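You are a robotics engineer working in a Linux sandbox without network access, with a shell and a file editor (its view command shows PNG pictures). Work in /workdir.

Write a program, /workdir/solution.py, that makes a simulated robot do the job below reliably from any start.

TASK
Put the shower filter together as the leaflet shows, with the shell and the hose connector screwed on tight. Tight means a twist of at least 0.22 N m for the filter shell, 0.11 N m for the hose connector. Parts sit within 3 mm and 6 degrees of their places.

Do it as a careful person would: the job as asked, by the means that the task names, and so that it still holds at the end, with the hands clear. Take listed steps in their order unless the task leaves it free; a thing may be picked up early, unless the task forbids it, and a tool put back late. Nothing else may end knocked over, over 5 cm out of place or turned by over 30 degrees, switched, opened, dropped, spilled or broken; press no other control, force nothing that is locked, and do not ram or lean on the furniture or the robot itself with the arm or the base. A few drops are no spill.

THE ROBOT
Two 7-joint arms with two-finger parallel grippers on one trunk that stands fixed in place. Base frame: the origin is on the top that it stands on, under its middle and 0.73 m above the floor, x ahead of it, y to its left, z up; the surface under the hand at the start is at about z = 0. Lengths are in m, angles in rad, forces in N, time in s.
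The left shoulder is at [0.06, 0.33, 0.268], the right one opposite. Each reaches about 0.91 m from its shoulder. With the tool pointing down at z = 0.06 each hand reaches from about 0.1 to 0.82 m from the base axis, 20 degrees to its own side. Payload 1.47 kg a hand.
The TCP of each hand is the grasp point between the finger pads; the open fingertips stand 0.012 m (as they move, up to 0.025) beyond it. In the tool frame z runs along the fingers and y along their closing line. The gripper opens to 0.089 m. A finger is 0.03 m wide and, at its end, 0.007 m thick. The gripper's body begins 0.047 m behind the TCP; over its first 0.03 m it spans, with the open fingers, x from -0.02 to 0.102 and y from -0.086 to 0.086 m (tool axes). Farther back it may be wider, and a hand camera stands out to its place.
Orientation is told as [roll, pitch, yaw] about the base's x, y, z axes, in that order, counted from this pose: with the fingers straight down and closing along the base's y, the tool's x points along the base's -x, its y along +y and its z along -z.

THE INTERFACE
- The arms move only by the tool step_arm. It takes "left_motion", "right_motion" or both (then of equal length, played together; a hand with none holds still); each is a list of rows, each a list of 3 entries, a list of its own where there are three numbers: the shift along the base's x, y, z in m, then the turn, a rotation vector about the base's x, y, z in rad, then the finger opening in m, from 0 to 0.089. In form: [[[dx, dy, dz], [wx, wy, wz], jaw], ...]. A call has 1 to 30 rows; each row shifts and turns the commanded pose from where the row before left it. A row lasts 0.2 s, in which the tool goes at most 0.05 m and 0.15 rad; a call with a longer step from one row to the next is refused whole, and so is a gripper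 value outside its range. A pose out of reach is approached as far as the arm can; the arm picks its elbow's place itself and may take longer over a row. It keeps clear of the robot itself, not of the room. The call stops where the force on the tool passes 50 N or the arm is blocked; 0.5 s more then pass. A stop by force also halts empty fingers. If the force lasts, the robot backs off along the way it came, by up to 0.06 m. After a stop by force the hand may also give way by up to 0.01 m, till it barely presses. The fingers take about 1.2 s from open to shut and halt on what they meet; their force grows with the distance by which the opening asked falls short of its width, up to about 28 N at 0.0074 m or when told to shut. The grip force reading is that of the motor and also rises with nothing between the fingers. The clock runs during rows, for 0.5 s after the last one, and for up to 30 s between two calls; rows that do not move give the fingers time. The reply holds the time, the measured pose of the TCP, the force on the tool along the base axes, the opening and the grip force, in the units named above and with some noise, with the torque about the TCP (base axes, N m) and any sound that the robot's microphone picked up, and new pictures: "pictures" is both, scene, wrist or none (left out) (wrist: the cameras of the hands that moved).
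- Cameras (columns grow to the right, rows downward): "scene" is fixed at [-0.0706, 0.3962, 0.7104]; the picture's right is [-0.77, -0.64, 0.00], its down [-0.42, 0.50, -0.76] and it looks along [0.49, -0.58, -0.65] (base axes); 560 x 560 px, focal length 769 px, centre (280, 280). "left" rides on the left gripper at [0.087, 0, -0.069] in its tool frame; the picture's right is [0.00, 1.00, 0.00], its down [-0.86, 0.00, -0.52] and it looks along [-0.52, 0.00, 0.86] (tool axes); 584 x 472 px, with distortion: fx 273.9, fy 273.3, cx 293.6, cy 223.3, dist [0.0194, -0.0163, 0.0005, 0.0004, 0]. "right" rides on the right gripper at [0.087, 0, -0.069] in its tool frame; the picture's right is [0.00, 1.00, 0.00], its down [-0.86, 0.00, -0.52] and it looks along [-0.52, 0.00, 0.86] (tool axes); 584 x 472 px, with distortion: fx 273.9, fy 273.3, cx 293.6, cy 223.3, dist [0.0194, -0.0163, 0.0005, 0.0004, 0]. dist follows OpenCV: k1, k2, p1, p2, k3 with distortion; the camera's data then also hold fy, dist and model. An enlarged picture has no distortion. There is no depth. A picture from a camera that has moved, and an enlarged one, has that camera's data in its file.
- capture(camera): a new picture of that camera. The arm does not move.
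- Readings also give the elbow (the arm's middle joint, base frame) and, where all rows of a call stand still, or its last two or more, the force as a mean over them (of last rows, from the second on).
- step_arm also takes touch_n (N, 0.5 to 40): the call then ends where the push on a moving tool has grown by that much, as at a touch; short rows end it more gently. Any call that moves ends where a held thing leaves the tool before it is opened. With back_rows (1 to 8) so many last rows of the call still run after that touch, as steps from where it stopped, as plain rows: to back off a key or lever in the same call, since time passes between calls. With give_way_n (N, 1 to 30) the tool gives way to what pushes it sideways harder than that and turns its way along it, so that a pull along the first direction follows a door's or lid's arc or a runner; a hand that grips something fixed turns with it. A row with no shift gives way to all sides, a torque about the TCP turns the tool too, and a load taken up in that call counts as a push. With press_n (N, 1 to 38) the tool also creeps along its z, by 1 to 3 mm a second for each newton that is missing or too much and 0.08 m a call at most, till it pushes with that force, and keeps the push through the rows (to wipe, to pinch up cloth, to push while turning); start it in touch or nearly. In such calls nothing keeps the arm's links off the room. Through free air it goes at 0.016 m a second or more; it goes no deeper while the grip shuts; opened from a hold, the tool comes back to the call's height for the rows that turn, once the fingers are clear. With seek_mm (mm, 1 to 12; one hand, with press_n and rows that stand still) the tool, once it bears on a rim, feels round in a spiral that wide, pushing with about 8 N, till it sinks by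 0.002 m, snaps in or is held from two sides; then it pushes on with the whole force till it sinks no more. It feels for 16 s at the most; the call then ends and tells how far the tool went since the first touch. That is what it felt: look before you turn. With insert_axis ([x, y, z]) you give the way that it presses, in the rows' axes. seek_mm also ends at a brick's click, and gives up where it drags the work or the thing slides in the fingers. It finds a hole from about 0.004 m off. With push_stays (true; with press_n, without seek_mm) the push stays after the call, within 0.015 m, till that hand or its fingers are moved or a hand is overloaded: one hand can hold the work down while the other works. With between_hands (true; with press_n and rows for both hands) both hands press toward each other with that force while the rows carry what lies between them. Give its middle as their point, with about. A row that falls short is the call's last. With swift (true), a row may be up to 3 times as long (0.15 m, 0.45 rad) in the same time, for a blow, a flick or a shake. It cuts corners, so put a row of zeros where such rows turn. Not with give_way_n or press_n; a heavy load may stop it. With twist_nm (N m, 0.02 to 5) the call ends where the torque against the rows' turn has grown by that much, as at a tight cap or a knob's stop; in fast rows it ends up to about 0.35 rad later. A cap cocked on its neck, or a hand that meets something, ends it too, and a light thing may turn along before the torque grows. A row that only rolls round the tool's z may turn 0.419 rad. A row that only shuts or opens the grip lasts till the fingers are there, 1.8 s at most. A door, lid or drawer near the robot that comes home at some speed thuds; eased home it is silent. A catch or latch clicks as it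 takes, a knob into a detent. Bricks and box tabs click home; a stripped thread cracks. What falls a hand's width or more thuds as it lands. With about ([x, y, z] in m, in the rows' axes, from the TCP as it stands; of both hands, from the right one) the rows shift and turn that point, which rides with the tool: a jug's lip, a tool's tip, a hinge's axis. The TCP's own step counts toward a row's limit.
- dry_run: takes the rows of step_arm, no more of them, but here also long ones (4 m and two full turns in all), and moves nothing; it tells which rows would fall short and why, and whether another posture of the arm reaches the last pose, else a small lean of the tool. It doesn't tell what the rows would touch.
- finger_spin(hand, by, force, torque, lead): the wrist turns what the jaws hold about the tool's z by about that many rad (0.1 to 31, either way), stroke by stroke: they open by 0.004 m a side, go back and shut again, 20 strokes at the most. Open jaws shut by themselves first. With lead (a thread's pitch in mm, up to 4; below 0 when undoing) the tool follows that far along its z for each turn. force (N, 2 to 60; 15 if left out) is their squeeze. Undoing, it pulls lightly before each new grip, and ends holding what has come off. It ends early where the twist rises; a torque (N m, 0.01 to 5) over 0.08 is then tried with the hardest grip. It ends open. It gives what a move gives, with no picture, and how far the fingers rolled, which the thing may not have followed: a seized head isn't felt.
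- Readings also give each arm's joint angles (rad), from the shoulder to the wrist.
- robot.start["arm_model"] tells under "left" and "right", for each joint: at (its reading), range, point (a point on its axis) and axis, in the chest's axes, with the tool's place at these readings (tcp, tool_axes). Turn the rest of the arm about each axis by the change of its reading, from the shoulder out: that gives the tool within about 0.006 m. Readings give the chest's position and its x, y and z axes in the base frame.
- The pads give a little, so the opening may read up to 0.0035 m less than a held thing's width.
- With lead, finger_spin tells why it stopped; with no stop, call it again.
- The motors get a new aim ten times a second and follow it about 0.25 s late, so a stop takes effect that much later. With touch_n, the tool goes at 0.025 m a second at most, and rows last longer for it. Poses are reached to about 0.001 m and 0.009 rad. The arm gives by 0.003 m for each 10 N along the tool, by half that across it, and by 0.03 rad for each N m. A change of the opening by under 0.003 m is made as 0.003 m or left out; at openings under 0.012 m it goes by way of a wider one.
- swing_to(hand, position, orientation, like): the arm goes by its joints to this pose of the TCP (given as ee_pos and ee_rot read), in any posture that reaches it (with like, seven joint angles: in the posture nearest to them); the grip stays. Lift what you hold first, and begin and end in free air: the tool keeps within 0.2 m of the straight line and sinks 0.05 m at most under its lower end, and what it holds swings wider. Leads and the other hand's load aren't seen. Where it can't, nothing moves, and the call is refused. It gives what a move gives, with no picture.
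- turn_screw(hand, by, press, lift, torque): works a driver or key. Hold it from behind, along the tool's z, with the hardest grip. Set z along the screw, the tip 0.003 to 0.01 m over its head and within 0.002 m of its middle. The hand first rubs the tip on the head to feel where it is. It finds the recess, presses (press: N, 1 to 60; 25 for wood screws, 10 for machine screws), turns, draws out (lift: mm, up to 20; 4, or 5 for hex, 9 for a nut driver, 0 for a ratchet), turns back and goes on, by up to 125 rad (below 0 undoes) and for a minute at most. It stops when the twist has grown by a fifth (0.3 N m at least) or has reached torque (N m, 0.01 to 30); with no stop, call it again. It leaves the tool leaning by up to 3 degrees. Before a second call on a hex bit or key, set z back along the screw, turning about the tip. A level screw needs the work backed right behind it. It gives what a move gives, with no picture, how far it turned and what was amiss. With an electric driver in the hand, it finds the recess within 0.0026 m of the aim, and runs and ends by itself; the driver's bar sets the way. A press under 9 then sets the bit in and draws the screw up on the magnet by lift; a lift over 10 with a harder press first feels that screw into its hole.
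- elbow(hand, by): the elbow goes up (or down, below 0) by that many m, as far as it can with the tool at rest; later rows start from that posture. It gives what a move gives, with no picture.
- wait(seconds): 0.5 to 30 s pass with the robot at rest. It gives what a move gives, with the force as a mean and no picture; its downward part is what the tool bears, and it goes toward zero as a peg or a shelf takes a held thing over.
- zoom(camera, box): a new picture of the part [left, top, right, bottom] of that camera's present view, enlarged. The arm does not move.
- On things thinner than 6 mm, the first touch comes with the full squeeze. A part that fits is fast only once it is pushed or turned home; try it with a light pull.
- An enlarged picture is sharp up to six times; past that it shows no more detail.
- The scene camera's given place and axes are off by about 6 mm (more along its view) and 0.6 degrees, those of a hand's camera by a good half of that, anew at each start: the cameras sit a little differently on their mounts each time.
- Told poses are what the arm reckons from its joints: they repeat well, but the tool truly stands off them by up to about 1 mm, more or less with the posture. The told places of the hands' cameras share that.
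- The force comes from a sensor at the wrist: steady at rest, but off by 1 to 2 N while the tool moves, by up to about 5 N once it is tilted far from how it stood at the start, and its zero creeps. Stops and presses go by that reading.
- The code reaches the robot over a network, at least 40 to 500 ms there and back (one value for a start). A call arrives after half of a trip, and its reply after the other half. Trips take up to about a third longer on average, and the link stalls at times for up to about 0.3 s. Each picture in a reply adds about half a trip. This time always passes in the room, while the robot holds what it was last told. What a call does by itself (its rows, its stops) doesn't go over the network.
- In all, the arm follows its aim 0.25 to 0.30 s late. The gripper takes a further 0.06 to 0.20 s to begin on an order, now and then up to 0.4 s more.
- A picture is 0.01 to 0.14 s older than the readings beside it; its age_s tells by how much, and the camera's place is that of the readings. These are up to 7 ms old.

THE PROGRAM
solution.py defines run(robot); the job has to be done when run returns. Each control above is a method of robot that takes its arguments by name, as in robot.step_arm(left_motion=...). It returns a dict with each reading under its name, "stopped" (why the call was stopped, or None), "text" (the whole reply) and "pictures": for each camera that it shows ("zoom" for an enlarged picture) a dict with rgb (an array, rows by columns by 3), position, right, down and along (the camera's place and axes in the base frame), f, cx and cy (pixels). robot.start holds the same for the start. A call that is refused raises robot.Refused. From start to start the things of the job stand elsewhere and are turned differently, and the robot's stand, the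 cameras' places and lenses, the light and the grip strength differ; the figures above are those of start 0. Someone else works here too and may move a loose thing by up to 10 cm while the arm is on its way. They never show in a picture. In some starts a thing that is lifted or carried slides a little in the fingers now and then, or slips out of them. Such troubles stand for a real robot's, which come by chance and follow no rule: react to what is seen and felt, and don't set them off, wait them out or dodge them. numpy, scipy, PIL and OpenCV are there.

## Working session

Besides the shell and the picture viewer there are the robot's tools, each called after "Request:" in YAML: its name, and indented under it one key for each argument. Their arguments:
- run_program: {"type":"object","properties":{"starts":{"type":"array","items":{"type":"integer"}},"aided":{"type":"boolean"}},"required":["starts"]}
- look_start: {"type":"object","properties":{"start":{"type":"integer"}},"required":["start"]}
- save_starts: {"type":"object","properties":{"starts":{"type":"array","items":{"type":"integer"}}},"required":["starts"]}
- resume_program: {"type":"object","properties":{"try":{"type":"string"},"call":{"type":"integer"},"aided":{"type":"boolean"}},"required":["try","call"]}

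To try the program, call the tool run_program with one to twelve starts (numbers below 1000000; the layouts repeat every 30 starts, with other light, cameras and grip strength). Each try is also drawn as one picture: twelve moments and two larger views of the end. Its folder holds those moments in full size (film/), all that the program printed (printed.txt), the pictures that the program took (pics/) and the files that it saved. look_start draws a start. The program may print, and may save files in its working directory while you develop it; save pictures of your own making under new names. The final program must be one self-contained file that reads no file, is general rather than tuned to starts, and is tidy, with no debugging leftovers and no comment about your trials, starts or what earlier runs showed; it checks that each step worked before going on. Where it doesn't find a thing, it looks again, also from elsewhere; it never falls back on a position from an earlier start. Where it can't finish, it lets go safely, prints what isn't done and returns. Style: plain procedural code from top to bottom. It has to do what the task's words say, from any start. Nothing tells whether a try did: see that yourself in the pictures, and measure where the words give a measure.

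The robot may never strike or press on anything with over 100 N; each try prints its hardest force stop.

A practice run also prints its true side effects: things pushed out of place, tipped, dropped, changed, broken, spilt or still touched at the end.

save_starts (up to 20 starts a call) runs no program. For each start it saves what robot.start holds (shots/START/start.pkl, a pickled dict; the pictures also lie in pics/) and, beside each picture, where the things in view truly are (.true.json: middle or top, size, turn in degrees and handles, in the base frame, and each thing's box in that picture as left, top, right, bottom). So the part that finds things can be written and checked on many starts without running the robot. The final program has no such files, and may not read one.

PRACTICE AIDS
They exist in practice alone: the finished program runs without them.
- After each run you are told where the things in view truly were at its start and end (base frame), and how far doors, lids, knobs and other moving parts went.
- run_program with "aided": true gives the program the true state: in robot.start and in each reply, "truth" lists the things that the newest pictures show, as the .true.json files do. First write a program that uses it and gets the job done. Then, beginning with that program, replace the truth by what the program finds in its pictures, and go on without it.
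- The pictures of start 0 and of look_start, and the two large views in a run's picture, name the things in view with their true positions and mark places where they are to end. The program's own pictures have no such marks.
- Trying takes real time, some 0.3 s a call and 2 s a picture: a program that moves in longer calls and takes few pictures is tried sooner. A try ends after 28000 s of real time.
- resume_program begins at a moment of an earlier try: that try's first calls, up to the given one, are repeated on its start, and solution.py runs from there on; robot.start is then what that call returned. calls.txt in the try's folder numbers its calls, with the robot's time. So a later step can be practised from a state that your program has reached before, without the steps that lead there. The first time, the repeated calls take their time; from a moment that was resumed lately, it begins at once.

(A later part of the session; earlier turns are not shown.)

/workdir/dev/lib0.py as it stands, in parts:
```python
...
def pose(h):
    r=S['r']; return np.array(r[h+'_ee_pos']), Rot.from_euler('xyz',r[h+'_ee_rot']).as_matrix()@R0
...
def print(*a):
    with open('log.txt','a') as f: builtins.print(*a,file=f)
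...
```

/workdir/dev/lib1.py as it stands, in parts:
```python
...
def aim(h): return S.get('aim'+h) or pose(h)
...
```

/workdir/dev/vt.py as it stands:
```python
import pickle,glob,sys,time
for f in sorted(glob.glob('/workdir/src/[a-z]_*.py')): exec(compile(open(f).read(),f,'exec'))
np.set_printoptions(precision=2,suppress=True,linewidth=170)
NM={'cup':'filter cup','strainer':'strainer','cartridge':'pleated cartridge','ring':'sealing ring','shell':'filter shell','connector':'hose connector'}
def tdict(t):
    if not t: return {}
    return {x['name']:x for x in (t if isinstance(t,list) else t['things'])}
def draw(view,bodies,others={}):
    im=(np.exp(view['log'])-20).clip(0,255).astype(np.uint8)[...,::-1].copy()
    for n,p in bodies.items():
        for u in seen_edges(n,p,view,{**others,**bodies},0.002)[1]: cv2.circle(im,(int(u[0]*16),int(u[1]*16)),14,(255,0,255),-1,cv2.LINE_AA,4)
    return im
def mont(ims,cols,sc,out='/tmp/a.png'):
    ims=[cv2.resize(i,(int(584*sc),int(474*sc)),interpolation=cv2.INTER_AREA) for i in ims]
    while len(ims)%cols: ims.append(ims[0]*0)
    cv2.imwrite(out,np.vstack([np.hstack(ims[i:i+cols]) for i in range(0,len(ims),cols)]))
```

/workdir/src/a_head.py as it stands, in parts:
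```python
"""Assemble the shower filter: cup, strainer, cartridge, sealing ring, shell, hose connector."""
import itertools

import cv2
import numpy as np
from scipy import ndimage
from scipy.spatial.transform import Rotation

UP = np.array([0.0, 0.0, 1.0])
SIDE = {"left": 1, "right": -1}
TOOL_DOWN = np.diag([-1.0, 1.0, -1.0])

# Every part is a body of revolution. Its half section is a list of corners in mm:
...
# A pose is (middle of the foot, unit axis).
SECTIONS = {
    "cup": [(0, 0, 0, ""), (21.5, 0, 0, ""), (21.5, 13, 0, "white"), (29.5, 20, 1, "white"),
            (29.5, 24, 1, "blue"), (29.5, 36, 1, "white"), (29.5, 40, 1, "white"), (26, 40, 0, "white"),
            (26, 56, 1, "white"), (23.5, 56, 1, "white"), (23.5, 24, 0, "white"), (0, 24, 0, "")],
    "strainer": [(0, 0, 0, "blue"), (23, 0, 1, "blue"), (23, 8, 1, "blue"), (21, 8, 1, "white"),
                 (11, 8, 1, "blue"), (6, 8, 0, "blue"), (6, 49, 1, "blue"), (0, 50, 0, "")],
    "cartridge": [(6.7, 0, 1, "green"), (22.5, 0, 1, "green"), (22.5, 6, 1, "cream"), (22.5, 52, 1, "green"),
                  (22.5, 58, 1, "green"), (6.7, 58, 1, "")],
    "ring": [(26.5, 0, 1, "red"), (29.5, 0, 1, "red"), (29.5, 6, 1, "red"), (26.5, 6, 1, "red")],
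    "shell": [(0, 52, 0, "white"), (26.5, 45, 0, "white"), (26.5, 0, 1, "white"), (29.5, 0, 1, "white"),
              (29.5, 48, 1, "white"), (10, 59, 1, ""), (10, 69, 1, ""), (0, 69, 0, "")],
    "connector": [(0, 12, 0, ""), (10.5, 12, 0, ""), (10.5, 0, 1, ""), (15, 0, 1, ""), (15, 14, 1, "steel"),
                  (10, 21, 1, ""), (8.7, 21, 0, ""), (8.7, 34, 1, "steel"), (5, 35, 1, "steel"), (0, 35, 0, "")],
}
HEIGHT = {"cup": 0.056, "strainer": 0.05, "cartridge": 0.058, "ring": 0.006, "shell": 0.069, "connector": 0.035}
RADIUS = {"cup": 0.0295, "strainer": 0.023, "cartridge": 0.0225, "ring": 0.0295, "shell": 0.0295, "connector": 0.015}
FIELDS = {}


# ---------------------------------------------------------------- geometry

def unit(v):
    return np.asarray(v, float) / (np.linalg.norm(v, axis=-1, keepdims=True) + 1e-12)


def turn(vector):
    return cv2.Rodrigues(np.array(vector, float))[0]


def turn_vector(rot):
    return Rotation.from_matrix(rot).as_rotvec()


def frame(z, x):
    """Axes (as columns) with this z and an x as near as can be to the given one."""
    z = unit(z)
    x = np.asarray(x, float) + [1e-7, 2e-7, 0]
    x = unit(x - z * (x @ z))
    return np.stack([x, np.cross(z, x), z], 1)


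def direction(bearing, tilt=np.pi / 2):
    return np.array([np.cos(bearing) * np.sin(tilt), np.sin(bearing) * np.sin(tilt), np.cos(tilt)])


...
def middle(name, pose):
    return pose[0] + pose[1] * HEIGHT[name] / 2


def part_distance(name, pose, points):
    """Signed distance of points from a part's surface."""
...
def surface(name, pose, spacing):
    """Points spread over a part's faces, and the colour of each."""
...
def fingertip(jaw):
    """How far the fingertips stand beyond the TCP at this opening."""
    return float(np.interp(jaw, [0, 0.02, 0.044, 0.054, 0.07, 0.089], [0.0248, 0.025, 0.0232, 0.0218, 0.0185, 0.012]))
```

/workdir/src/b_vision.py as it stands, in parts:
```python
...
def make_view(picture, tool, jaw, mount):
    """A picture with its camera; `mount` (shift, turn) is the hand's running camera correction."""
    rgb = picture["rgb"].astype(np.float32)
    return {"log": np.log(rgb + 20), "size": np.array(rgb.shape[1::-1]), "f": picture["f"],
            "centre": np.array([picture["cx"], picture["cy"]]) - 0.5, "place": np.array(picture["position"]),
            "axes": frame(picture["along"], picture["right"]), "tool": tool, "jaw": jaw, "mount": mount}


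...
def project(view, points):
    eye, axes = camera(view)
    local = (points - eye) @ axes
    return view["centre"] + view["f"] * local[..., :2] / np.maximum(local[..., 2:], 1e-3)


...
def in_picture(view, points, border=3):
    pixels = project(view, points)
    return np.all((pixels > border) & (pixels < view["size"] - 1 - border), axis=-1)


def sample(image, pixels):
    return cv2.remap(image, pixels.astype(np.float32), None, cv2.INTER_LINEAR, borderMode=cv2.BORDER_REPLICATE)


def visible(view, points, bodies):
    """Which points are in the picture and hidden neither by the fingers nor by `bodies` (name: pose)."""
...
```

View /tmp/a.png

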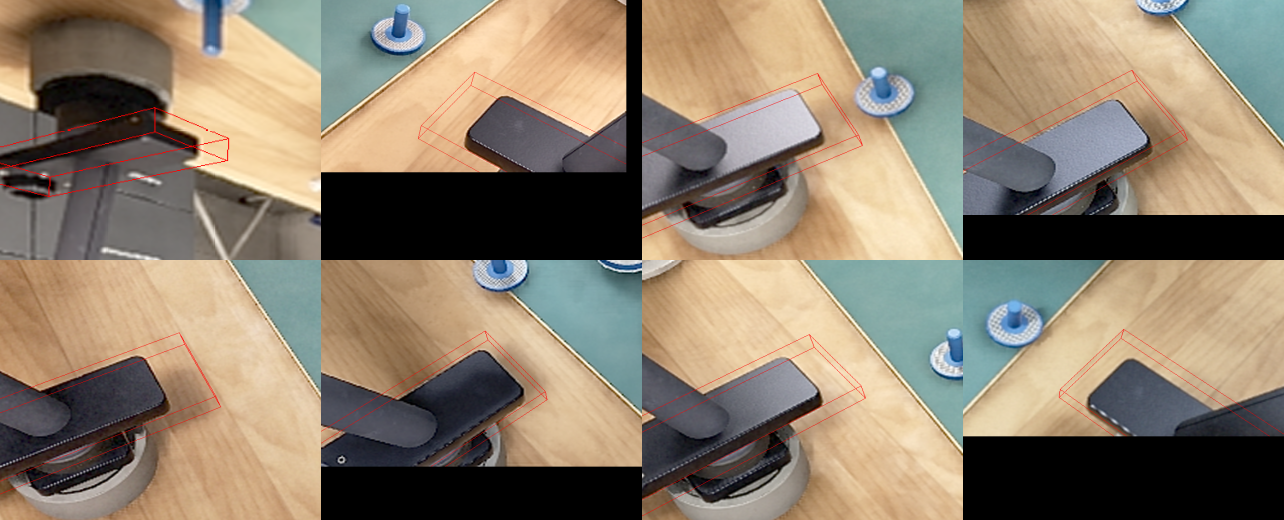

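```bash
cd /workdir && python - <<'E'
s=open('src/a_head.py').read()
a=s.index('SECTIONS = {'); b=s.index('HEIGHT = {')
s=s[:a]+'''SECTIONS = {
    "cup": [(0, 0, 0, ""), (21.5, 0, 0, ""), (21.5, 13, 0, "white"), (29.8, 20.2, 1, "white"),
            (29.8, 25.5, 1, "blue"), (29.8, 37.3, 1, "white"), (29.8, 40.3, 1, "white"), (26.2, 40.3, 0, "white"),
            (26.2, 56, 1, "white"), (23.5, 56, 1, "white"), (23.5, 24, 0, "white"), (0, 24, 0, "")],
    "strainer": [(0, 0, 0, "blue"), (23, 0, 1, "blue"), (23, 7.7, 1, "blue"), (21, 8.3, 1, "white"),
                 (11.5, 8.4, 1, "blue"), (6, 8.4, 0, "blue"), (6, 49, 1, "blue"), (0, 50, 0, "")],
    "cartridge": [(6.6, 0, 1, "green"), (22.5, 0, 1, "green"), (22.5, 6, 1, "cream"), (22.5, 52.2, 1, "green"),
                  (22.5, 57.5, 1, "green"), (6.6, 57.5, 1, "")],
    "ring": [(26.6, 0.3, 1, "red"), (29.8, 0.3, 1, "red"), (29.8, 5.8, 1, "red"), (26.6, 5.8, 1, "red")],
    "shell": [(0, 52, 0, "white"), (26.5, 45, 0, "white"), (26.5, 0, 1, "white"), (29.8, 0, 1, "white"),
              (29.8, 47.5, 1, "white"), (10.1, 59.3, 1, ""), (10.1, 68.8, 1, ""), (0, 68.8, 0, "")],
    "connector": [(0, 12, 0, ""), (10.5, 12, 0, ""), (10.5, 0, 1, ""), (15, 0, 1, ""), (15, 14.5, 1, "steel"),
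                  (10, 21.2, 1, ""), (8.6, 21.2, 0, ""), (8.6, 34, 1, "steel"), (5, 35, 1, "steel"), (0, 35, 0, "")],
}
'''+s[b:]
s=s.replace("import itertools\n","import itertools\nfrom types import SimpleNamespace\n").replace("from scipy.spatial.transform","from scipy.spatial.distance import cdist\nfrom scipy.spatial.transform")
open('src/a_head.py','w').write(s)
E
cat > src/c_arm.py <<'E'
# ---------------------------------------------------------------- arm model and clearance

def load_arm(start, hand):
    told = {key: np.array(value, float) for key, value in start["arm_model"][hand].items()}
    chest, axes = np.array(start["chest position"]), np.array(start["chest axes"])
    tool = told["tool_axes"] @ axes
    return SimpleNamespace(at=told["at"], low=told["range"][:, 0], high=told["range"][:, 1],
                           point=chest + told["point"] @ axes, axis=unit(told["axis"] @ axes),
                           tcp=chest + told["tcp"] @ axes, rot=frame(tool[2], tool[0]))


def forward(arm, joints):
    """For rows of joint angles: TCP, tool axes, joint points and joint axes."""
    rot, shift = np.tile(np.eye(3), (len(joints), 1, 1)), np.zeros((len(joints), 3))
    points, axes = [], []
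    for point, axis, by in zip(arm.point, arm.axis, (joints - arm.at).T[..., None, None]):
        points.append(rot @ point + shift)
        axes.append(rot @ axis)
        skew = np.array([[0, -axis[2], axis[1]], [axis[2], 0, -axis[0]], [-axis[1], axis[0], 0]])
        rot = rot @ (np.eye(3) + np.sin(by) * skew + (1 - np.cos(by)) * (skew @ skew))
        shift = points[-1] - rot @ point
    return rot @ arm.tcp + shift, rot @ arm.rot, np.stack(points, 1), np.stack(axes, 1)


def solve(arm, joints, tool, rounds, relax=0.0):
    """Move rows of joint angles to a tool pose; `relax` draws them away from their ends. Also gives the misses."""
    for i in range(rounds):
        position, rot, points, axes = forward(arm, joints)
        miss = np.hstack([tool[0] - position, turn_vector(tool[1] @ rot.swapaxes(1, 2))])[..., None]
        jacobian = np.concatenate([np.cross(axes, position[:, None] - points), axes], 2).swapaxes(1, 2)
        inverse = jacobian.swapaxes(1, 2) @ np.linalg.inv(jacobian @ jacobian.swapaxes(1, 2) + 2e-4 * np.eye(6))
        away = np.clip(joints, arm.low + 0.5, arm.high - 0.5) - joints - joints * [0, 0, 0.1, 0, 0, 0, 0]
        free = (relax * (i < rounds - 4) * away)[..., None]
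        change = (free + inverse @ (miss - jacobian @ free))[..., 0]
        joints = np.clip(joints + change / np.maximum(1, abs(change).max(1, keepdims=True) / 0.4), arm.low, arm.high)
    return joints, abs(miss).max((1, 2))


def between(a, b, share):
    """The tool pose that lies this share of the straight way from a to b."""
    return a[0] + (b[0] - a[0]) * share, turn(turn_vector(b[1] @ a[1].T) * share) @ a[1]


def beads(a, b):
    """A row of balls (x, y, z, radius) from ball a to ball b."""
    return np.linspace(a, b, 2 + int(np.linalg.norm(np.subtract(a, b)[:3]) / a[3] / 1.2))


def block(low, high, radius):
    """Balls that fill a box."""
    grid = [np.linspace(a + radius, b - radius, int((b - a) / radius / 1.8 + 0.8)) for a, b in zip(low, high)]
    return np.array(list(itertools.product(*grid, [radius])))


def hand_balls(jaw):
    """The fingers, their links, the body with its back box, and the camera, in the tool frame."""
    half, tip = jaw / 2, fingertip(jaw)
    knuckle = [0, 0.049 + 0.33 * jaw, -0.045 - 0.15 * jaw, 0.009]
    side = np.vstack([block([-0.016, half, tip - 0.038], [0.016, half + 0.007, tip], 0.0035),
                      beads([0, half + 0.008, tip - 0.015, 0.007], [0, half + 0.008, tip - 0.035, 0.007]),
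                      beads([-0.008, half + 0.011, tip - 0.041, 0.007], [0.008, half + 0.011, tip - 0.041, 0.007]),
                      beads([0, half + 0.014, tip - 0.044, 0.008], knuckle), beads(knuckle, [0, 0.045, -0.078, 0.009]),
                      beads([0, 0.034, -0.066, 0.023], [0, 0.02, -0.13, 0.036])])
    return np.vstack([side, side * [1, -1, 1, 1], block([-0.022, -0.048, -0.062], [0.022, 0.048, -0.046], 0.008),
                      beads([0, 0, -0.07, 0.024], [0, 0, -0.18, 0.043]),
                      block([-0.057, -0.018, -0.121], [-0.045, 0.018, -0.077], 0.006),
                      beads([0.08, 0, -0.087, 0.008], [0.038, 0, -0.122, 0.008]),
                      block([-0.014, -0.014, -0.024], [0.014, 0.014, 0], 0.006) @ CAMERA_TILT + CAMERA_PLACE])


def arm_balls(arm, joints, carried):
    """For rows of joint angles: balls round the links, and the `carried` balls of the tool frame, in the room."""
    position, rot, points, axes = forward(arm, joints)
    shoulder, elbow, wrist = points[:, 1], points[:, 3], points[:, 5]
    forearm = wrist + axes[:, 4] * ((elbow - wrist) * axes[:, 4]).sum(1, keepdims=True)
    centres, radii = [], []
    for a, b, sizes in ((shoulder * [1, 1, 0.1], shoulder, [0.075, 0.065, 0.075, 0.11]),
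                        (shoulder, points[:, 2], [0.1, 0.08, 0.075, 0.075]), (elbow, forearm, [0.095, 0.08]),
                        (forearm, wrist, [0.07, 0.06, 0.055, 0.05, 0.05, 0.06, 0.075]),
                        (position - rot[..., 2] * 0.25, position - rot[..., 2] * 0.21, [0.06, 0.05])):
        centres += list(np.linspace(a, b, len(sizes)))
        radii += sizes
    centres = np.concatenate([np.stack(centres, 1), position[:, None] + carried[:, :3] @ rot.swapaxes(1, 2)], 1)
    return centres, np.r_[radii, carried[:, 3]]


def box_distance(points, low, high):
    outside = np.maximum(low - points, points - high)
    return np.linalg.norm(np.maximum(outside, 0), axis=-1) + np.minimum(outside.max(-1), 0)


def board_margin(job, points):
    """How far inside the board's edge points lie."""
    return (BOARD_HALF - abs((points - job.board[0]) @ job.board[1])[..., :2]).min(-1)


def ground(job, points):
    return np.where(board_margin(job, points) > 0, BOARD_TOP, 0.0)


def leaflet_distance(job, points):
    local = (points - job.leaflet[0]) @ job.leaflet[1]
    return np.maximum(box_distance(local, LEAFLET * [0, -0.5, 0], LEAFLET * [1, 0.5, 1]), local @ [-0.883, 0, 0.47])


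def room_distance(job, points, skip=()):
    """Distance of points from everything but the arms, the ground and the things named in `skip`."""
    gap = np.minimum.reduce([box_distance(points, *box) for box in MAST] + [leaflet_distance(job, points) - 0.002])
    low = points[..., 2] < 0.22
    near, lows = points[low], [gap[low]]
    lows += [part_distance(name, pose, near) for name, pose in job.parts.items() if name not in skip]
    lows += [box_distance((near - at) @ axes, -half, half) for name, (at, axes, half) in job.boxes.items()
             if name not in skip]
    gap[low] = np.minimum.reduce(lows)
    return gap


def clearance(job, centres, radii, skip=()):
    """The least room that sets of balls have; the ground's height is known well, so it needs less of it."""
    floor = np.where(board_margin(job, centres) > -radii - 0.004, BOARD_TOP, 0.0)
    return np.minimum(room_distance(job, centres, skip) - radii, 2 * (centres[..., 2] - radii - floor)).min(-1)


def hand_clearance(job, tool, jaw, skip=()):
    balls = hand_balls(jaw)
    return clearance(job, tool[0] + balls[:, :3] @ tool[1].T, balls[:, 3], skip)


def arm_clearance(job, hand, joints, carried, skip=()):
    """The least room of an arm at rows of joint angles, toward the room, its own base and the other arm."""
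    centres, radii = arm_balls(job.arm[hand], joints, carried)
    other = OTHER[hand]
    fixed, sizes = arm_balls(job.arm[other], joints_of(job, other)[None], tool_balls(job, other))
    gaps = clearance(job, centres[:, 4:], radii[4:], skip)
    for i, balls in enumerate(centres):
        gaps[i] = min(gaps[i], (cdist(balls, fixed[0]) - radii[:, None] - sizes).min(),
                      (cdist(balls[15:], balls[:4]) - radii[15:, None] - radii[:4]).min() + 0.03)
    return gaps


def tool_balls(job, hand):
    """The hand at its present opening, with what it holds."""
    balls = hand_balls(reading(job, hand, "gripper_width"))
    if job.held[hand]:
        points = surface(*job.held[hand], 0.012)[0]
        balls = np.vstack([balls, np.column_stack([points, np.full(len(points), 0.003)])])
    return balls


def postures(job, hand, tools):
    """Joint angles for the first tool pose from which the arm can run through the others; the best come first."""
    arm, now = job.arm[hand], joints_of(job, hand)
    out = tools[0][0] - arm.point[0]
    upright = np.array([np.arctan2(out[1], out[0]) * arm.axis[0, 2], 0, 0, 2.2, 0, 1, 0])
    seeds = upright + np.random.default_rng(0).uniform(-1, 1, (48, 7)) * [1.5, 1, 1.2, 0.4, 2.8, 0.5, 3]
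    seeds[:3] = upright + np.outer([-2, 0, 2], np.eye(7)[6])
    first, miss = solve(arm, np.vstack([now, seeds]), tools[0], 45, 0.3)
    first = first[miss < 0.001]
    if not len(first):
        return first
    joints, merit = first, np.full(len(first), np.inf)
    for a, b in zip(tools[:1] + tools, tools):
        count = 1 + int(max(np.linalg.norm(b[0] - a[0]) / 0.06, np.linalg.norm(turn_vector(b[1] @ a[1].T)) / 0.25))
        for i in range(count):
            joints, miss = solve(arm, joints, between(a, b, (i + 1) / count), 5)
            play = np.minimum(joints - arm.low, arm.high - joints).min(1)
            room = arm_clearance(job, hand, joints, np.zeros((0, 4)))
            ease = 6 * np.minimum(play, 0.3) + 30 * np.minimum(room, 0.04) + 2 * np.minimum(abs(joints[:, 5]), 0.4)
            merit = np.minimum(merit, np.where((miss < 0.001) & (play > 0.08) & (room > 0.008) & (joints[:, 3] > 0.85),
                                               ease, -np.inf))
    merit -= 0.4 * abs(first[:, 2]) + 0.1 * abs(first[:, 4]) + 0.05 * abs(first - now).sum(1)
    order = np.argsort(-merit)
    return first[order[np.isfinite(merit[order])]]


def route(job, hand, goal):
    """Joint angles to pass through on a free way to `goal`, or None."""
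    arm, carried = job.arm[hand], tool_balls(job, hand)
    ends = np.array([joints_of(job, hand), goal])
    places = forward(arm, ends)[0]
    need = np.minimum(arm_clearance(job, hand, ends, carried) - 0.002, 0.02)
    count = 2 + int(abs(ends[1] - ends[0]).max() / 1.2)
    ways = [ends]
    for height, inward in itertools.product((0.0, 0.18, 0.24, 0.3, 0.38), (0, 0.6, 1)):
        shares = np.linspace(0, 1, count + 1)[:, None]
        stops, line = ends[0] + shares * (ends[1] - ends[0]), places[0] + shares * (places[1] - places[0])
        line[:, 2] = np.maximum(line[:, 2], height)
        line[1:-1, :2] += inward * ([0.34, SIDE[hand] * 0.22] - line[1:-1, :2])
        ways.append((stops, line))
    for way in ways:
        if way is not ends:
            way = np.vstack([ends[0], solve(arm, way[0], (way[1], forward(arm, way[0])[1]), 12)[0], ends[1]])
            way = np.clip(way, np.minimum(arm.low + 0.08, ends.min(0)), np.maximum(arm.high - 0.08, ends.max(0)))
        fine = np.vstack([np.linspace(a, b, 2 + int(abs(b - a).max() / 0.07)) for a, b in zip(way, way[1:])])
        wanted = np.minimum((need + 0.2 * cdist(forward(arm, fine)[0], places)).min(1), 0.02)
        if all(np.all(arm_clearance(job, hand, fine[i::4], carried) >= wanted[i::4]) for i in range(min(4, len(fine)))):
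            return way
    return None


E
cat > src/d_move.py <<'E'
# ---------------------------------------------------------------- moving

def reading(job, hand, name):
    return job.reply[f"{hand}_{name}"]


def joints_of(job, hand):
    return np.array(reading(job, hand, "joint angles"))


def tool_of(job, hand):
    rot = Rotation.from_euler("xyz", reading(job, hand, "ee_rot")).as_matrix() @ TOOL_DOWN
    return np.array(reading(job, hand, "ee_pos")), rot


def shifted(tool, by):
    return tool[0] + by, tool[1]


def step(job, hand, shift=(0, 0, 0), spin=(0, 0, 0), rows=1, **options):
    """Shift and turn a hand in equal rows, keeping track of its commanded pose. Tells why it stopped, if it did."""
    row = [(np.array(shift) / rows).tolist(), (np.array(spin) / rows).tolist(), float(job.jaw[hand])]
    job.reply = job.robot.step_arm(**{f"{hand}_motion": [row] * rows}, **options)
    if job.reply["stopped"] or "press_n" in options or "out of reach" in job.reply["text"]:
        job.aim[hand] = tool_of(job, hand)
    else:
        job.aim[hand] = job.aim[hand][0] + shift, turn(spin) @ job.aim[hand][1]
    return job.reply["stopped"]


def move(job, hand, tool, pace=0.02, **options):
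    """Go straight to a tool pose, `pace` metres a row."""
    shift, spin = tool[0] - job.aim[hand][0], turn_vector(tool[1] @ job.aim[hand][1].T)
    rows = 1 + int(max(np.linalg.norm(shift) / pace, np.linalg.norm(spin) / 0.14))
    return step(job, hand, shift, spin, min(rows, 30), **options)


def grip(job, hand, jaw):
    job.jaw[hand] = jaw
    step(job, hand)
    return reading(job, hand, "gripper_width")


def swing(job, hand, joints, depth=0):
    """Go by the joints, in as many legs as it takes for each to be nearly straight."""
    line = np.linspace(joints_of(job, hand), joints, 9)
    places, rots = forward(job.arm[hand], line)[:2]
    bow = abs(places - np.linspace(places[0], places[-1], 9)).max()
    if depth > 2 or (bow < 0.12 and places[:, 2].min() > places[[0, -1], 2].min() - 0.03):
        try:
            job.reply = job.robot.swing_to(hand=hand, position=places[-1].tolist(), like=joints.tolist(),
                                           orientation=Rotation.from_matrix(rots[-1] @ TOOL_DOWN).as_euler("xyz").tolist())
            job.aim[hand] = tool_of(job, hand) if job.reply["stopped"] else (places[-1], rots[-1])
            if job.reply["stopped"]:
                raise Setback(f"the {hand} arm was stopped on its way")
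            return
        except job.robot.Refused:
            if depth > 2:
                raise Setback(f"the {hand} arm cannot go the way planned") from None
    swing(job, hand, line[4], depth + 1)
    swing(job, hand, joints, depth + 1)


def travel(job, hand, tools):
    """Bring a hand by a free way to the first tool pose, ready to run through the others. False if there is none."""
    for goal in postures(job, hand, tools)[:12:3]:
        way = route(job, hand, goal)
        if way is not None:
            for a, b in zip(way, way[1:]):
                if abs(b - a).max() > 0.01:
                    swing(job, hand, b)
            return True
    return False


def tool_down(position, bearing):
    """The tool pointing down, its camera on the side given by `bearing`."""
    return np.array(position, float), frame(-UP, direction(bearing))


def park(job, hand):
    tool = tool_down([0.33, SIDE[hand] * 0.52, 0.33], SIDE[hand] * 0.6)
    if np.linalg.norm(tool_of(job, hand)[0] - tool[0]) > 0.02 and not travel(job, hand, [tool]):
        raise Setback(f"the {hand} arm has no free way to the side")


def look(job, hand, point, radius):
    """An enlarged picture of the surroundings of a point by a hand's camera, or None if it is out of view."""
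    tool = tool_of(job, hand)
    x, y, z = ((point - tool[0]) @ tool[1] - CAMERA_PLACE[:3]) @ CAMERA_TILT[:3, :3].T
    at, half = np.array([293, 223]) + 274 * np.array([y, -x]) / max(z, 0.03), 274 * radius / max(z, 0.03)
    box = np.clip([at - [1.2 * half, half], at + [1.2 * half, half]], 0, [584, 472]).astype(int)
    return zoom(job, hand, box.ravel().tolist()) if min(box[1] - box[0]) > 30 else None


def zoom(job, hand, box):
    picture = job.robot.zoom(camera=hand, box=box)["pictures"]["zoom"]
    return make_view(picture, tool_of(job, hand), reading(job, hand, "gripper_width"), job.mount[hand])


E
python - <<'E'
s=open('/workdir/src/a_head.py').read()
s=s.replace('''TOOL_DOWN = np.diag([-1.0, 1.0, -1.0])
''','''OTHER = {"left": "right", "right": "left"}
TOOL_DOWN = np.diag([-1.0, 1.0, -1.0])
CAMERA_PLACE = np.array([0.087, 0, -0.069, 0])
CAMERA_TILT = np.array([[0.856, 0, 0.517, 0], [0, 1, 0, 0], [-0.517, 0, 0.856, 0], [0, 0, 0, 1]])
MAST = np.array([[[-0.12, -0.03, 0.08], [0.077, 0.03, 0.11]], [[-0.057, -0.057, 0], [0.057, 0.057, 0.09]],
                 [[-0.15, -0.03, 0], [0.025, 0.03, 1.2]]])
BOARD_HALF = np.array([0.14, 0.25])
BOARD_TOP = 0.01
LEAFLET = np.array([0.193, 0.42, 0.265])
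''').replace('''FIELDS = {}

''','''FIELDS = {}


class Setback(Exception):
    """A step did not work and has to be tried anew."""

''')
open('/workdir/src/a_head.py','w').write(s)
E
python - <<'E'
import pickle,numpy as np
for s in range(0,30,3):
    st=pickle.load(open(f'/workdir/shots/{s}/start.pkl','rb'))
    print(s,st['chest position'],st['chest axes'][0],[(p['rgb'].shape[:2],round(p['f']),round(p['cx']),round(p['cy'])) for k,p in st['pictures'].items() if k!='scene'],st['arm_model']['left']['point'][0])
E
```

```text
0 [-0.0, -0.0001, 0.2679] [1.0, -0.0002, 0.0] [((472, 584), 274, 294, 223), ((472, 584), 274, 294, 223)] [0.06, 0.33, 0.0]
3 [-0.0001, -0.0001, 0.2681] [1.0, -0.0002, 0.0] [((472, 584), 274, 294, 223), ((472, 584), 274, 294, 223)] [0.06, 0.33, 0.0]
6 [0.0, -0.0001, 0.268] [1.0, -0.0002, 0.0] [((472, 584), 274, 294, 223), ((472, 584), 274, 294, 223)] [0.06, 0.33, 0.0]
9 [-0.0, 0.0002, 0.2679] [1.0, 0.0, 0.0] [((472, 584), 274, 294, 223), ((472, 584), 274, 294, 223)] [0.06, 0.33, 0.0]
12 [-0.0, -0.0002, 0.2682] [1.0, 0.0, 0.0] [((472, 584), 274, 294, 223), ((472, 584), 274, 294, 223)] [0.06, 0.33, 0.0]
15 [-0.0001, 0.0001, 0.2679] [1.0, -0.0002, 0.0] [((472, 584), 274, 294, 223), ((472, 584), 274, 294, 223)] [0.06, 0.33, 0.0]
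18 [0.0002, 0.0, 0.268] [1.0, -0.0002, 0.0] [((472, 584), 274, 294, 223), ((472, 584), 274, 294, 223)] [0.06, 0.33, 0.0]
21 [-0.0001, -0.0001, 0.2679] [1.0, -0.0002, 0.0] [((472, 584), 274, 294, 223), ((472, 584), 274, 294, 223)] [0.06, 0.33, 0.0]
24 [-0.0001, 0.0001, 0.268] [1.0, -0.0002, 0.0] [((472, 584), 274, 294, 223), ((472, 584), 274, 294, 223)] [0.06, 0.33, 0.0]
27 [-0.0, -0.0, 0.2681] [1.0, -0.0002, 0.0] [((472, 584), 274, 294, 223), ((472, 584), 274, 294, 223)] [0.06, 0.33, 0.0]
```

```bash
cd /workdir && sed -n '38,112p' runs/011_start27/log.txt | cut -c1-135
```

```text
   TRUE ring [0.3, 0.016, 0.061] -86.0 17  cup [0.3, 0.016, 0.038] -88.0 0
step r 67 | 298.8 16.0 144.3 | 0.00 -0.00 0.04 |F 0.0 -0.2 0.1 |Mz 0.0 w20.5 g0
go r 69 | 300.2 16.0 137.4 | -0.01 0.00 0.00 |F -0.4 -0.2 0.2 |Mz 0.01 w20.5 g0
grip r 70 | 299.3 16.6 137.2 | -0.01 0.00 0.00 |F -0.2 -0.2 0.3 |Mz 0.01 w49.3 g0
go r 75 | 300.3 16.5 94.7 | -0.01 0.00 0.00 |F -0.1 -0.3 0.4 |Mz 0.01 w49.3 g1 stopped in row 17 (right hand): TOUCH
   TRUE ring [0.3, 0.016, 0.061] -86.0 17  cup [0.3, 0.016, 0.038] -88.0 0
grip r 76 | 299.8 15.7 94.7 | -0.01 0.00 0.00 |F -0.6 0.1 0.1 |Mz 0.01 w54.4 g0
   TRUE ring [0.3, 0.016, 0.061] -86.0 17  cup [0.3, 0.016, 0.038] -88.0 0
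step r 78 | 300.1 16.7 91.7 | -0.01 0.00 0.00 |F -0.2 -0.4 0.1 |Mz 0.01 w54.4 g0 stopped in row 4 (right hand): TOUCH
   TRUE ring [0.3, 0.016, 0.061] -86.0 16  cup [0.3, 0.016, 0.038] -88.0 0
go r 79 | 299.4 15.3 148.0 | 0.00 -0.00 -0.01 |F -0.1 0.0 -0.1 |Mz 0.0 w54.4 g0
go r 81 | 299.7 15.6 138.2 | 0.00 -0.00 -1.06 |F -0.2 -0.4 0.1 |Mz 0.01 w54.4 g0
grip r 82 | 299.6 15.6 138.3 | 0.00 -0.00 -1.05 |F -0.1 -0.2 0.2 |Mz 0.01 w49.3 g0
go r 87 | 299.3 15.9 93.6 | 0.00 -0.00 -1.05 |F -0.1 0.0 0.0 |Mz 0.01 w49.3 g0 stopped in row 17 (right hand): TOUCH
   TRUE ring [0.3, 0.016, 0.061] -86.0 15  cup [0.3, 0.016, 0.038] -88.0 0
grip r 88 | 299.4 16.0 93.7 | 0.00 -0.00 -1.05 |F -0.1 0.1 0.0 |Mz 0.01 w54.4 g0
   TRUE ring [0.3, 0.016, 0.061] -86.0 15  cup [0.3, 0.016, 0.038] -88.0 0
step r 90 | 299.4 15.2 89.5 | 0.00 -0.00 -1.05 |F 0.3 0.3 0.4 |Mz 0.01 w54.4 g0 stopped in row 5 (right hand): TOUCH
   TRUE ring [0.3, 0.016, 0.061] -86.0 15  cup [0.3, 0.016, 0.038] -89.0 0
go r 91 | 299.9 15.5 148.5 | 0.01 -0.00 -1.05 |F 0.1 0.0 -0.2 |Mz 0.01 w54.4 g0
go r 94 | 300.4 16.5 138.5 | 0.00 0.00 -2.10 |F 0.0 -0.5 0.1 |Mz 0.01 w54.4 g0
grip r 95 | 300.4 16.5 138.5 | 0.00 0.00 -2.10 |F -0.3 -0.2 0.1 |Mz 0.01 w49.3 g0
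go r 99 | 300.1 16.0 91.4 | 0.00 0.00 -2.10 |F 0.0 -0.1 -0.1 |Mz 0.01 w49.3 g0 stopped in row 18 (right hand): TOUCH
   TRUE ring [0.3, 0.016, 0.061] -86.0 16  cup [0.3, 0.016, 0.038] -88.0 0
grip r 101 | 300.2 16.1 91.6 | 0.00 0.00 -2.10 |F 0.0 -0.1 -0.1 |Mz 0.01 w54.4 g0
   TRUE ring [0.3, 0.016, 0.061] -86.0 16  cup [0.3, 0.016, 0.038] -88.0 0
step r 103 | 300.3 16.1 78.0 | -0.00 0.00 -2.10 |F -0.2 -0.5 1.2 |Mz 0.01 w54.4 g0 stopped in row 8 (right hand): TOUCH
   TRUE ring [0.3, 0.016, 0.053] -81.0 0  cup [0.3, 0.016, 0.038] -88.0 0
go r 104 | 299.5 16.2 148.3 | 0.00 0.00 -2.10 |F 0.2 -0.1 0.2 |Mz 0.01 w54.4 g0
swing r 109 | 397.4 -141.1 180.2 | 0.00 0.00 -0.50 |F -0.3 -0.1 0.2 |Mz 0.01 w54.4 g0
grip r 110 | 397.3 -140.9 180.0 | 0.00 0.00 -0.50 |F 0.2 0.1 0.1 |Mz 0.01 w80.3 g0
go r 112 | 398.0 -140.6 170.3 | 0.00 0.00 -0.50 |F -0.2 -0.3 0.3 |Mz 0.01 w80.3 g0
go r 114 | 398.0 -141.2 58.5 | 0.00 0.00 -0.50 |F -0.1 -0.2 0.1 |Mz 0.01 w80.3 g0
grip r 116 | 397.6 -141.5 58.3 | 0.00 0.00 -0.49 |F -0.6 -0.2 0.1 |Mz 0.0 w58.2 g28
go r 118 | 397.4 -140.9 159.7 | 0.00 0.00 -0.49 |F -0.1 0.0 -0.8 |Mz 0.01 w58.2 g27
go r 121 | 299.4 16.2 160.1 | 0.00 0.00 -0.49 |F 0.3 -0.2 -0.6 |Mz 0.01 w58.2 g27
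   TRUE filter shell [0.3, 0.016, 0.147] -85.0 0
   TRUE filter cup [0.3, 0.016, 0.038] -88.0 0
step r 124 | 300.2 16.0 115.7 | 0.00 0.00 -0.49 |F -0.2 -0.3 0.7 |Mz 0.01 w58.2 g27 stopped in row 11 (right hand): TOUCH
   TRUE hell [0.3, 0.016, 0.1] -85.0 0  cup [0.301, 0.016, 0.038] -88.0 0
step r 127 | 300.7 16.4 115.6 | -0.00 0.00 -0.49 |F -2.1 -3.3 8.8 |Mz 0.04 w58.2 g27
   TRUE hell [0.301, 0.017, 0.1] -85.0 0  cup [0.301, 0.017, 0.038] -88.0 0
step r 129 | 300.3 16.5 115.3 | -0.01 -0.00 -1.50 |F -2.2 -2.5 6.4 |Mz 0.02 w58.2 g27
   TRUE hell [0.301, 0.017, 0.099] -143.0 0  cup [0.301, 0.017, 0.038] -89.0 0
step r 131 | 300.5 18.4 115.2 | -0.00 0.01 -2.50 |F -1.3 1.3 6.6 |Mz 0.05 w58.2 g27
   TRUE hell [0.302, 0.019, 0.099] 160.0 0  cup [0.302, 0.019, 0.038] -97.0 0
step r 134 | 301.2 18.9 114.7 | -0.01 0.00 2.78 |F -0.7 2.2 7.5 |Mz 0.02 w58.2 g27
   TRUE hell [0.303, 0.018, 0.098] 103.0 1  cup [0.303, 0.019, 0.038] -100.0 1
grip r 136 | 301.2 18.8 114.7 | -0.01 0.00 2.78 |F -0.3 -0.1 0.5 |Mz 0.01 w79.7 g0
go r 141 | 300.4 15.9 109.5 | 0.01 -0.00 -0.50 |F -0.5 0.0 0.5 |Mz 0.01 w79.7 g0
grip r 143 | 300.6 15.9 110.9 | 0.01 -0.00 -0.50 |F 0.4 1.2 2.4 |Mz 0.01 w59.2 g27
step r 145 | 301.3 16.8 110.3 | 0.00 0.00 -1.50 |F -0.1 0.2 8.7 |Mz 0.02 w59.2 g28
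   TRUE hell [0.302, 0.017, 0.098] 46.0 1  cup [0.303, 0.017, 0.038] -104.0 1
step r 147 | 301.1 16.4 109.8 | 0.00 -0.00 -2.50 |F 0.1 -0.2 7.5 |Mz 0.02 w59.2 g27
   TRUE hell [0.302, 0.016, 0.097] -12.0 1  cup [0.303, 0.016, 0.038] -108.0 1
step r 150 | 300.7 16.6 109.3 | 0.00 -0.00 2.79 |F -0.7 -1.0 8.2 |Mz 0.04 w59.2 g28
   TRUE hell [0.302, 0.016, 0.097] -69.0 1  cup [0.301, 0.016, 0.038] -113.0 1
grip r 152 | 300.5 16.3 109.2 | -0.00 -0.00 2.78 |F -0.3 0.0 0.1 |Mz 0.0 w80.3 g0
go r 157 | 300.2 16.2 106.2 | 0.01 0.00 -0.50 |F 0.1 0.3 0.4 |Mz 0.01 w80.3 g0
grip r 159 | 300.1 16.0 106.2 | 0.01 0.00 -0.50 |F -0.3 -0.3 0.2 |Mz 0.01 w59.2 g28
step r 161 | 300.7 17.9 99.5 | 0.00 0.00 -1.50 |F -6.0 -4.6 19.9 |Mz 0.03 w58.2 g26
   TRUE hell [0.302, 0.017, 0.097] -121.0 1  cup [0.301, 0.016, 0.038] -115.0 1
step r 163 | 302.5 18.4 94.2 | 0.01 0.01 -2.50 |F -1.3 -4.0 20.1 |Mz 0.04 w58.2 g26
   TRUE hell [0.302, 0.017, 0.096] -177.0 0  cup [0.302, 0.017, 0.038] -116.0 0
step r 166 | 303.3 16.5 85.1 | 0.01 0.00 2.78 |F -1.7 -7.9 21.0 |Mz 0.06 w58.2 g26
   TRUE hell [0.301, 0.018, 0.095] 125.0 0  cup [0.301, 0.017, 0.038] -116.0 0
grip r 168 | 303.0 16.0 85.2 | 0.01 0.00 2.78 |F -0.6 -0.2 0.1 |Mz 0.01 w79.7 g0
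go r 173 | 301.4 19.3 85.2 | 0.01 -0.01 -0.50 |F -3.2 -3.0 19.9 |Mz -0.01 w79.7 g0
grip r 176 | 300.7 17.5 84.7 | 0.01 -0.01 -0.50 |F -4.5 -5.1 19.5 |Mz -0.04 w58.9 g27
step r 178 | 302.0 18.9 84.4 | 0.01 -0.01 -1.50 |F -4.0 -3.7 23.4 |Mz 0.05 w58.9 g27
   TRUE hell [0.304, 0.017, 0.096] -122.0 1  cup [0.303, 0.018, 0.038] -116.0 1
step r 180 | 303.8 19.1 83.5 | 0.01 -0.01 -2.49 |F -1.6 -3.6 25.0 |Mz 0.03 w58.9 g27
   TRUE hell [0.303, 0.017, 0.096] -179.0 1  cup [0.304, 0.018, 0.038] -117.0 1
step r 182 | 303.4 18.0 83.2 | 0.01 -0.00 2.79 |F -0.4 -5.9 25.2 |Mz 0.05 w58.9 g27
   TRUE hell [0.303, 0.018, 0.096] 124.0 1  cup [0.303, 0.018, 0.038] -117.0 1
```

```bash
cd /workdir && cat >> dev/vt.py <<'E'
import json
def start_views(s):
    st=pickle.load(open(f'/workdir/shots/{s}/start.pkl','rb')); T={}; out=[]
    for c in ('scene','left','right'): T.update(tdict(json.load(open(f'/workdir/shots/{s}/pics/000_{c}.true.json'))))
    for h in ('left','right'):
        job=SimpleNamespace(reply=st); out.append(make_view(st['pictures'][h],tool_of(job,h),0.089,np.zeros(6)))
    return out,T,st
def tpose(T,n): return np.array(T[NM[n]]['centre'])-UP*HEIGHT[n]/2,UP
E
cat > /tmp/t.py <<'E'
exec(open('dev/vt.py').read())
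from collections import defaultdict
D=defaultdict(list); med=defaultdict(list)
rng=np.random.default_rng(0)
for s in range(30):
    vs,T,_=start_views(s)
    B={n:tpose(T,n) for n in NM if T[NM[n]]['tilt']<3}
    for v in vs:
        cur=defaultdict(list)
        def add(k,P):
            P=P[visible(v,P,B)]
            if len(P): cur[k].append(sample(v['log'],project(v,P)[None])[0])
        for n in B:
            if not in_picture(v,middle(n,B[n]),25): continue
            B[n]=fit(n,tpose(T,n),[v],{},(0.005,0.004,0.003,0.002,0.001),level=True)
            P,c=surface(n,B[n],0.004)
            for k in set(c):
                if k: add(n[:4]+k,P[c==k])
        b=np.array(T['teal work board']['centre']); L=np.array(T['shower filter leaflet']['centre'])
        add('teal',b+rng.uniform(-1,1,(300,3))*[.12,.22,0])
        add('wood',b+[0.03,0.33*np.sign(v['place'][1])-0.,0]+rng.uniform(-1,1,(300,3))*[.04,.04,0])
        add('paper',L+[-.07,0,-0.09]+rng.uniform(-1,1,(300,3))*[.01,.19,0])
        if 'face cloth' in T: add('cloth',np.array(T['face cloth']['centre'])+rng.uniform(-1,1,(100,3))*[.02,.05,0])
        for k in cur: x=np.vstack(cur[k]); D[k].append(x); med[k].append(np.median(np.c_[x[:,0]-x[:,1],x[:,2]-x[:,1],x[:,1]],0))
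im=np.full((800,1000,3),255,np.uint8)
for k in sorted(D):
    x=np.vstack(D[k]); f=np.c_[x[:,0]-x[:,1],x[:,2]-x[:,1],x[:,1]]
    print('%-10s'%k,len(x),*[np.percentile(f[:,i],[5,25,50,75,95]) for i in range(3)],'sd of medians',np.std(med[k],0))
    for a,c in zip(f[::max(1,len(f)//1500)],x[::max(1,len(f)//1500)]): cv2.circle(im,(int(450+a[0]*380),int(300-a[1]*380)),2,tuple(int(t) for t in (np.exp(c[::-1])-20)*0.9),-1)
cv2.line(im,(450,0),(450,800),(0,0,0));cv2.line(im,(0,300),(1000,300),(0,0,0))
cv2.imwrite('/tmp/a.png',im)
E
python /tmp/t.py
```

```text
cartcream  9256 [-0.42 -0.14 -0.03  0.03  0.09] [-0.27 -0.2  -0.15 -0.11 -0.06] [4.55 4.89 5.08 5.26 5.46] sd of medians [0.09 0.05 0.18]
cartgreen  6305 [-0.58 -0.51 -0.42 -0.31 -0.14] [-0.4  -0.32 -0.26 -0.2  -0.12] [4.25 4.87 5.19 5.36 5.49] sd of medians [0.07 0.07 0.15]
cloth      1043 [0.01 0.06 0.08 0.1  0.19] [-0.92 -0.65 -0.61 -0.57 -0.41] [4.91 5.42 5.46 5.51 5.6 ] sd of medians [0.03 0.04 0.06]
connsteel  2110 [-0.41 -0.1  -0.01  0.03  0.13] [-0.18 -0.08 -0.04 -0.01  0.04] [4.08 4.59 4.83 5.09 5.39] sd of medians [0.08 0.04 0.19]
cupblue    2239 [-0.46 -0.22 -0.13 -0.04  0.12] [-0.12 -0.01  0.06  0.18  0.39] [4.29 4.71 4.97 5.15 5.43] sd of medians [0.12 0.09 0.27]
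cupwhite   14444 [-0.1  -0.02  0.01  0.03  0.08] [-0.11 -0.06 -0.03 -0.    0.03] [4.45 4.99 5.26 5.45 5.59] sd of medians [0.03 0.03 0.17]
paper      16207 [-0.02  0.01  0.03  0.06  0.11] [-0.15 -0.1  -0.07 -0.04 -0.  ] [4.62 5.22 5.4  5.5  5.6 ] sd of medians [0.03 0.03 0.08]
ringred    938 [0.27 0.57 0.69 0.78 0.95] [-0.33 -0.22 -0.17 -0.12 -0.05] [3.51 4.14 4.46 4.62 4.78] sd of medians [0.09 0.03 0.25]
shelwhite  21076 [-0.15 -0.05 -0.01  0.01  0.05] [-0.1  -0.05 -0.03 -0.    0.01] [4.72 5.13 5.36 5.52 5.61] sd of medians [0.03 0.03 0.16]
strablue   304 [-0.62 -0.45 -0.3  -0.22 -0.14] [0.08 0.11 0.18 0.29 0.46] [4.66 4.91 5.09 5.18 5.34] sd of medians [0.   0.   0.04]
strawhite  97 [-0.01  0.02  0.03  0.04  0.05] [-0.03 -0.02 -0.01  0.    0.02] [5.17 5.32 5.4  5.43 5.46] sd of medians [0.   0.01 0.02]
teal       8731 [-0.44 -0.39 -0.36 -0.33 -0.27] [-0.08 -0.05 -0.02  0.02  0.05] [4.46 4.78 4.96 5.09 5.23] sd of medians [0.04 0.04 0.14]
wood       14550 [0.09 0.14 0.18 0.23 0.32] [-0.44 -0.36 -0.31 -0.25 -0.18] [4.89 5.15 5.28 5.38 5.48] sd of medians [0.06 0.07 0.16]
```

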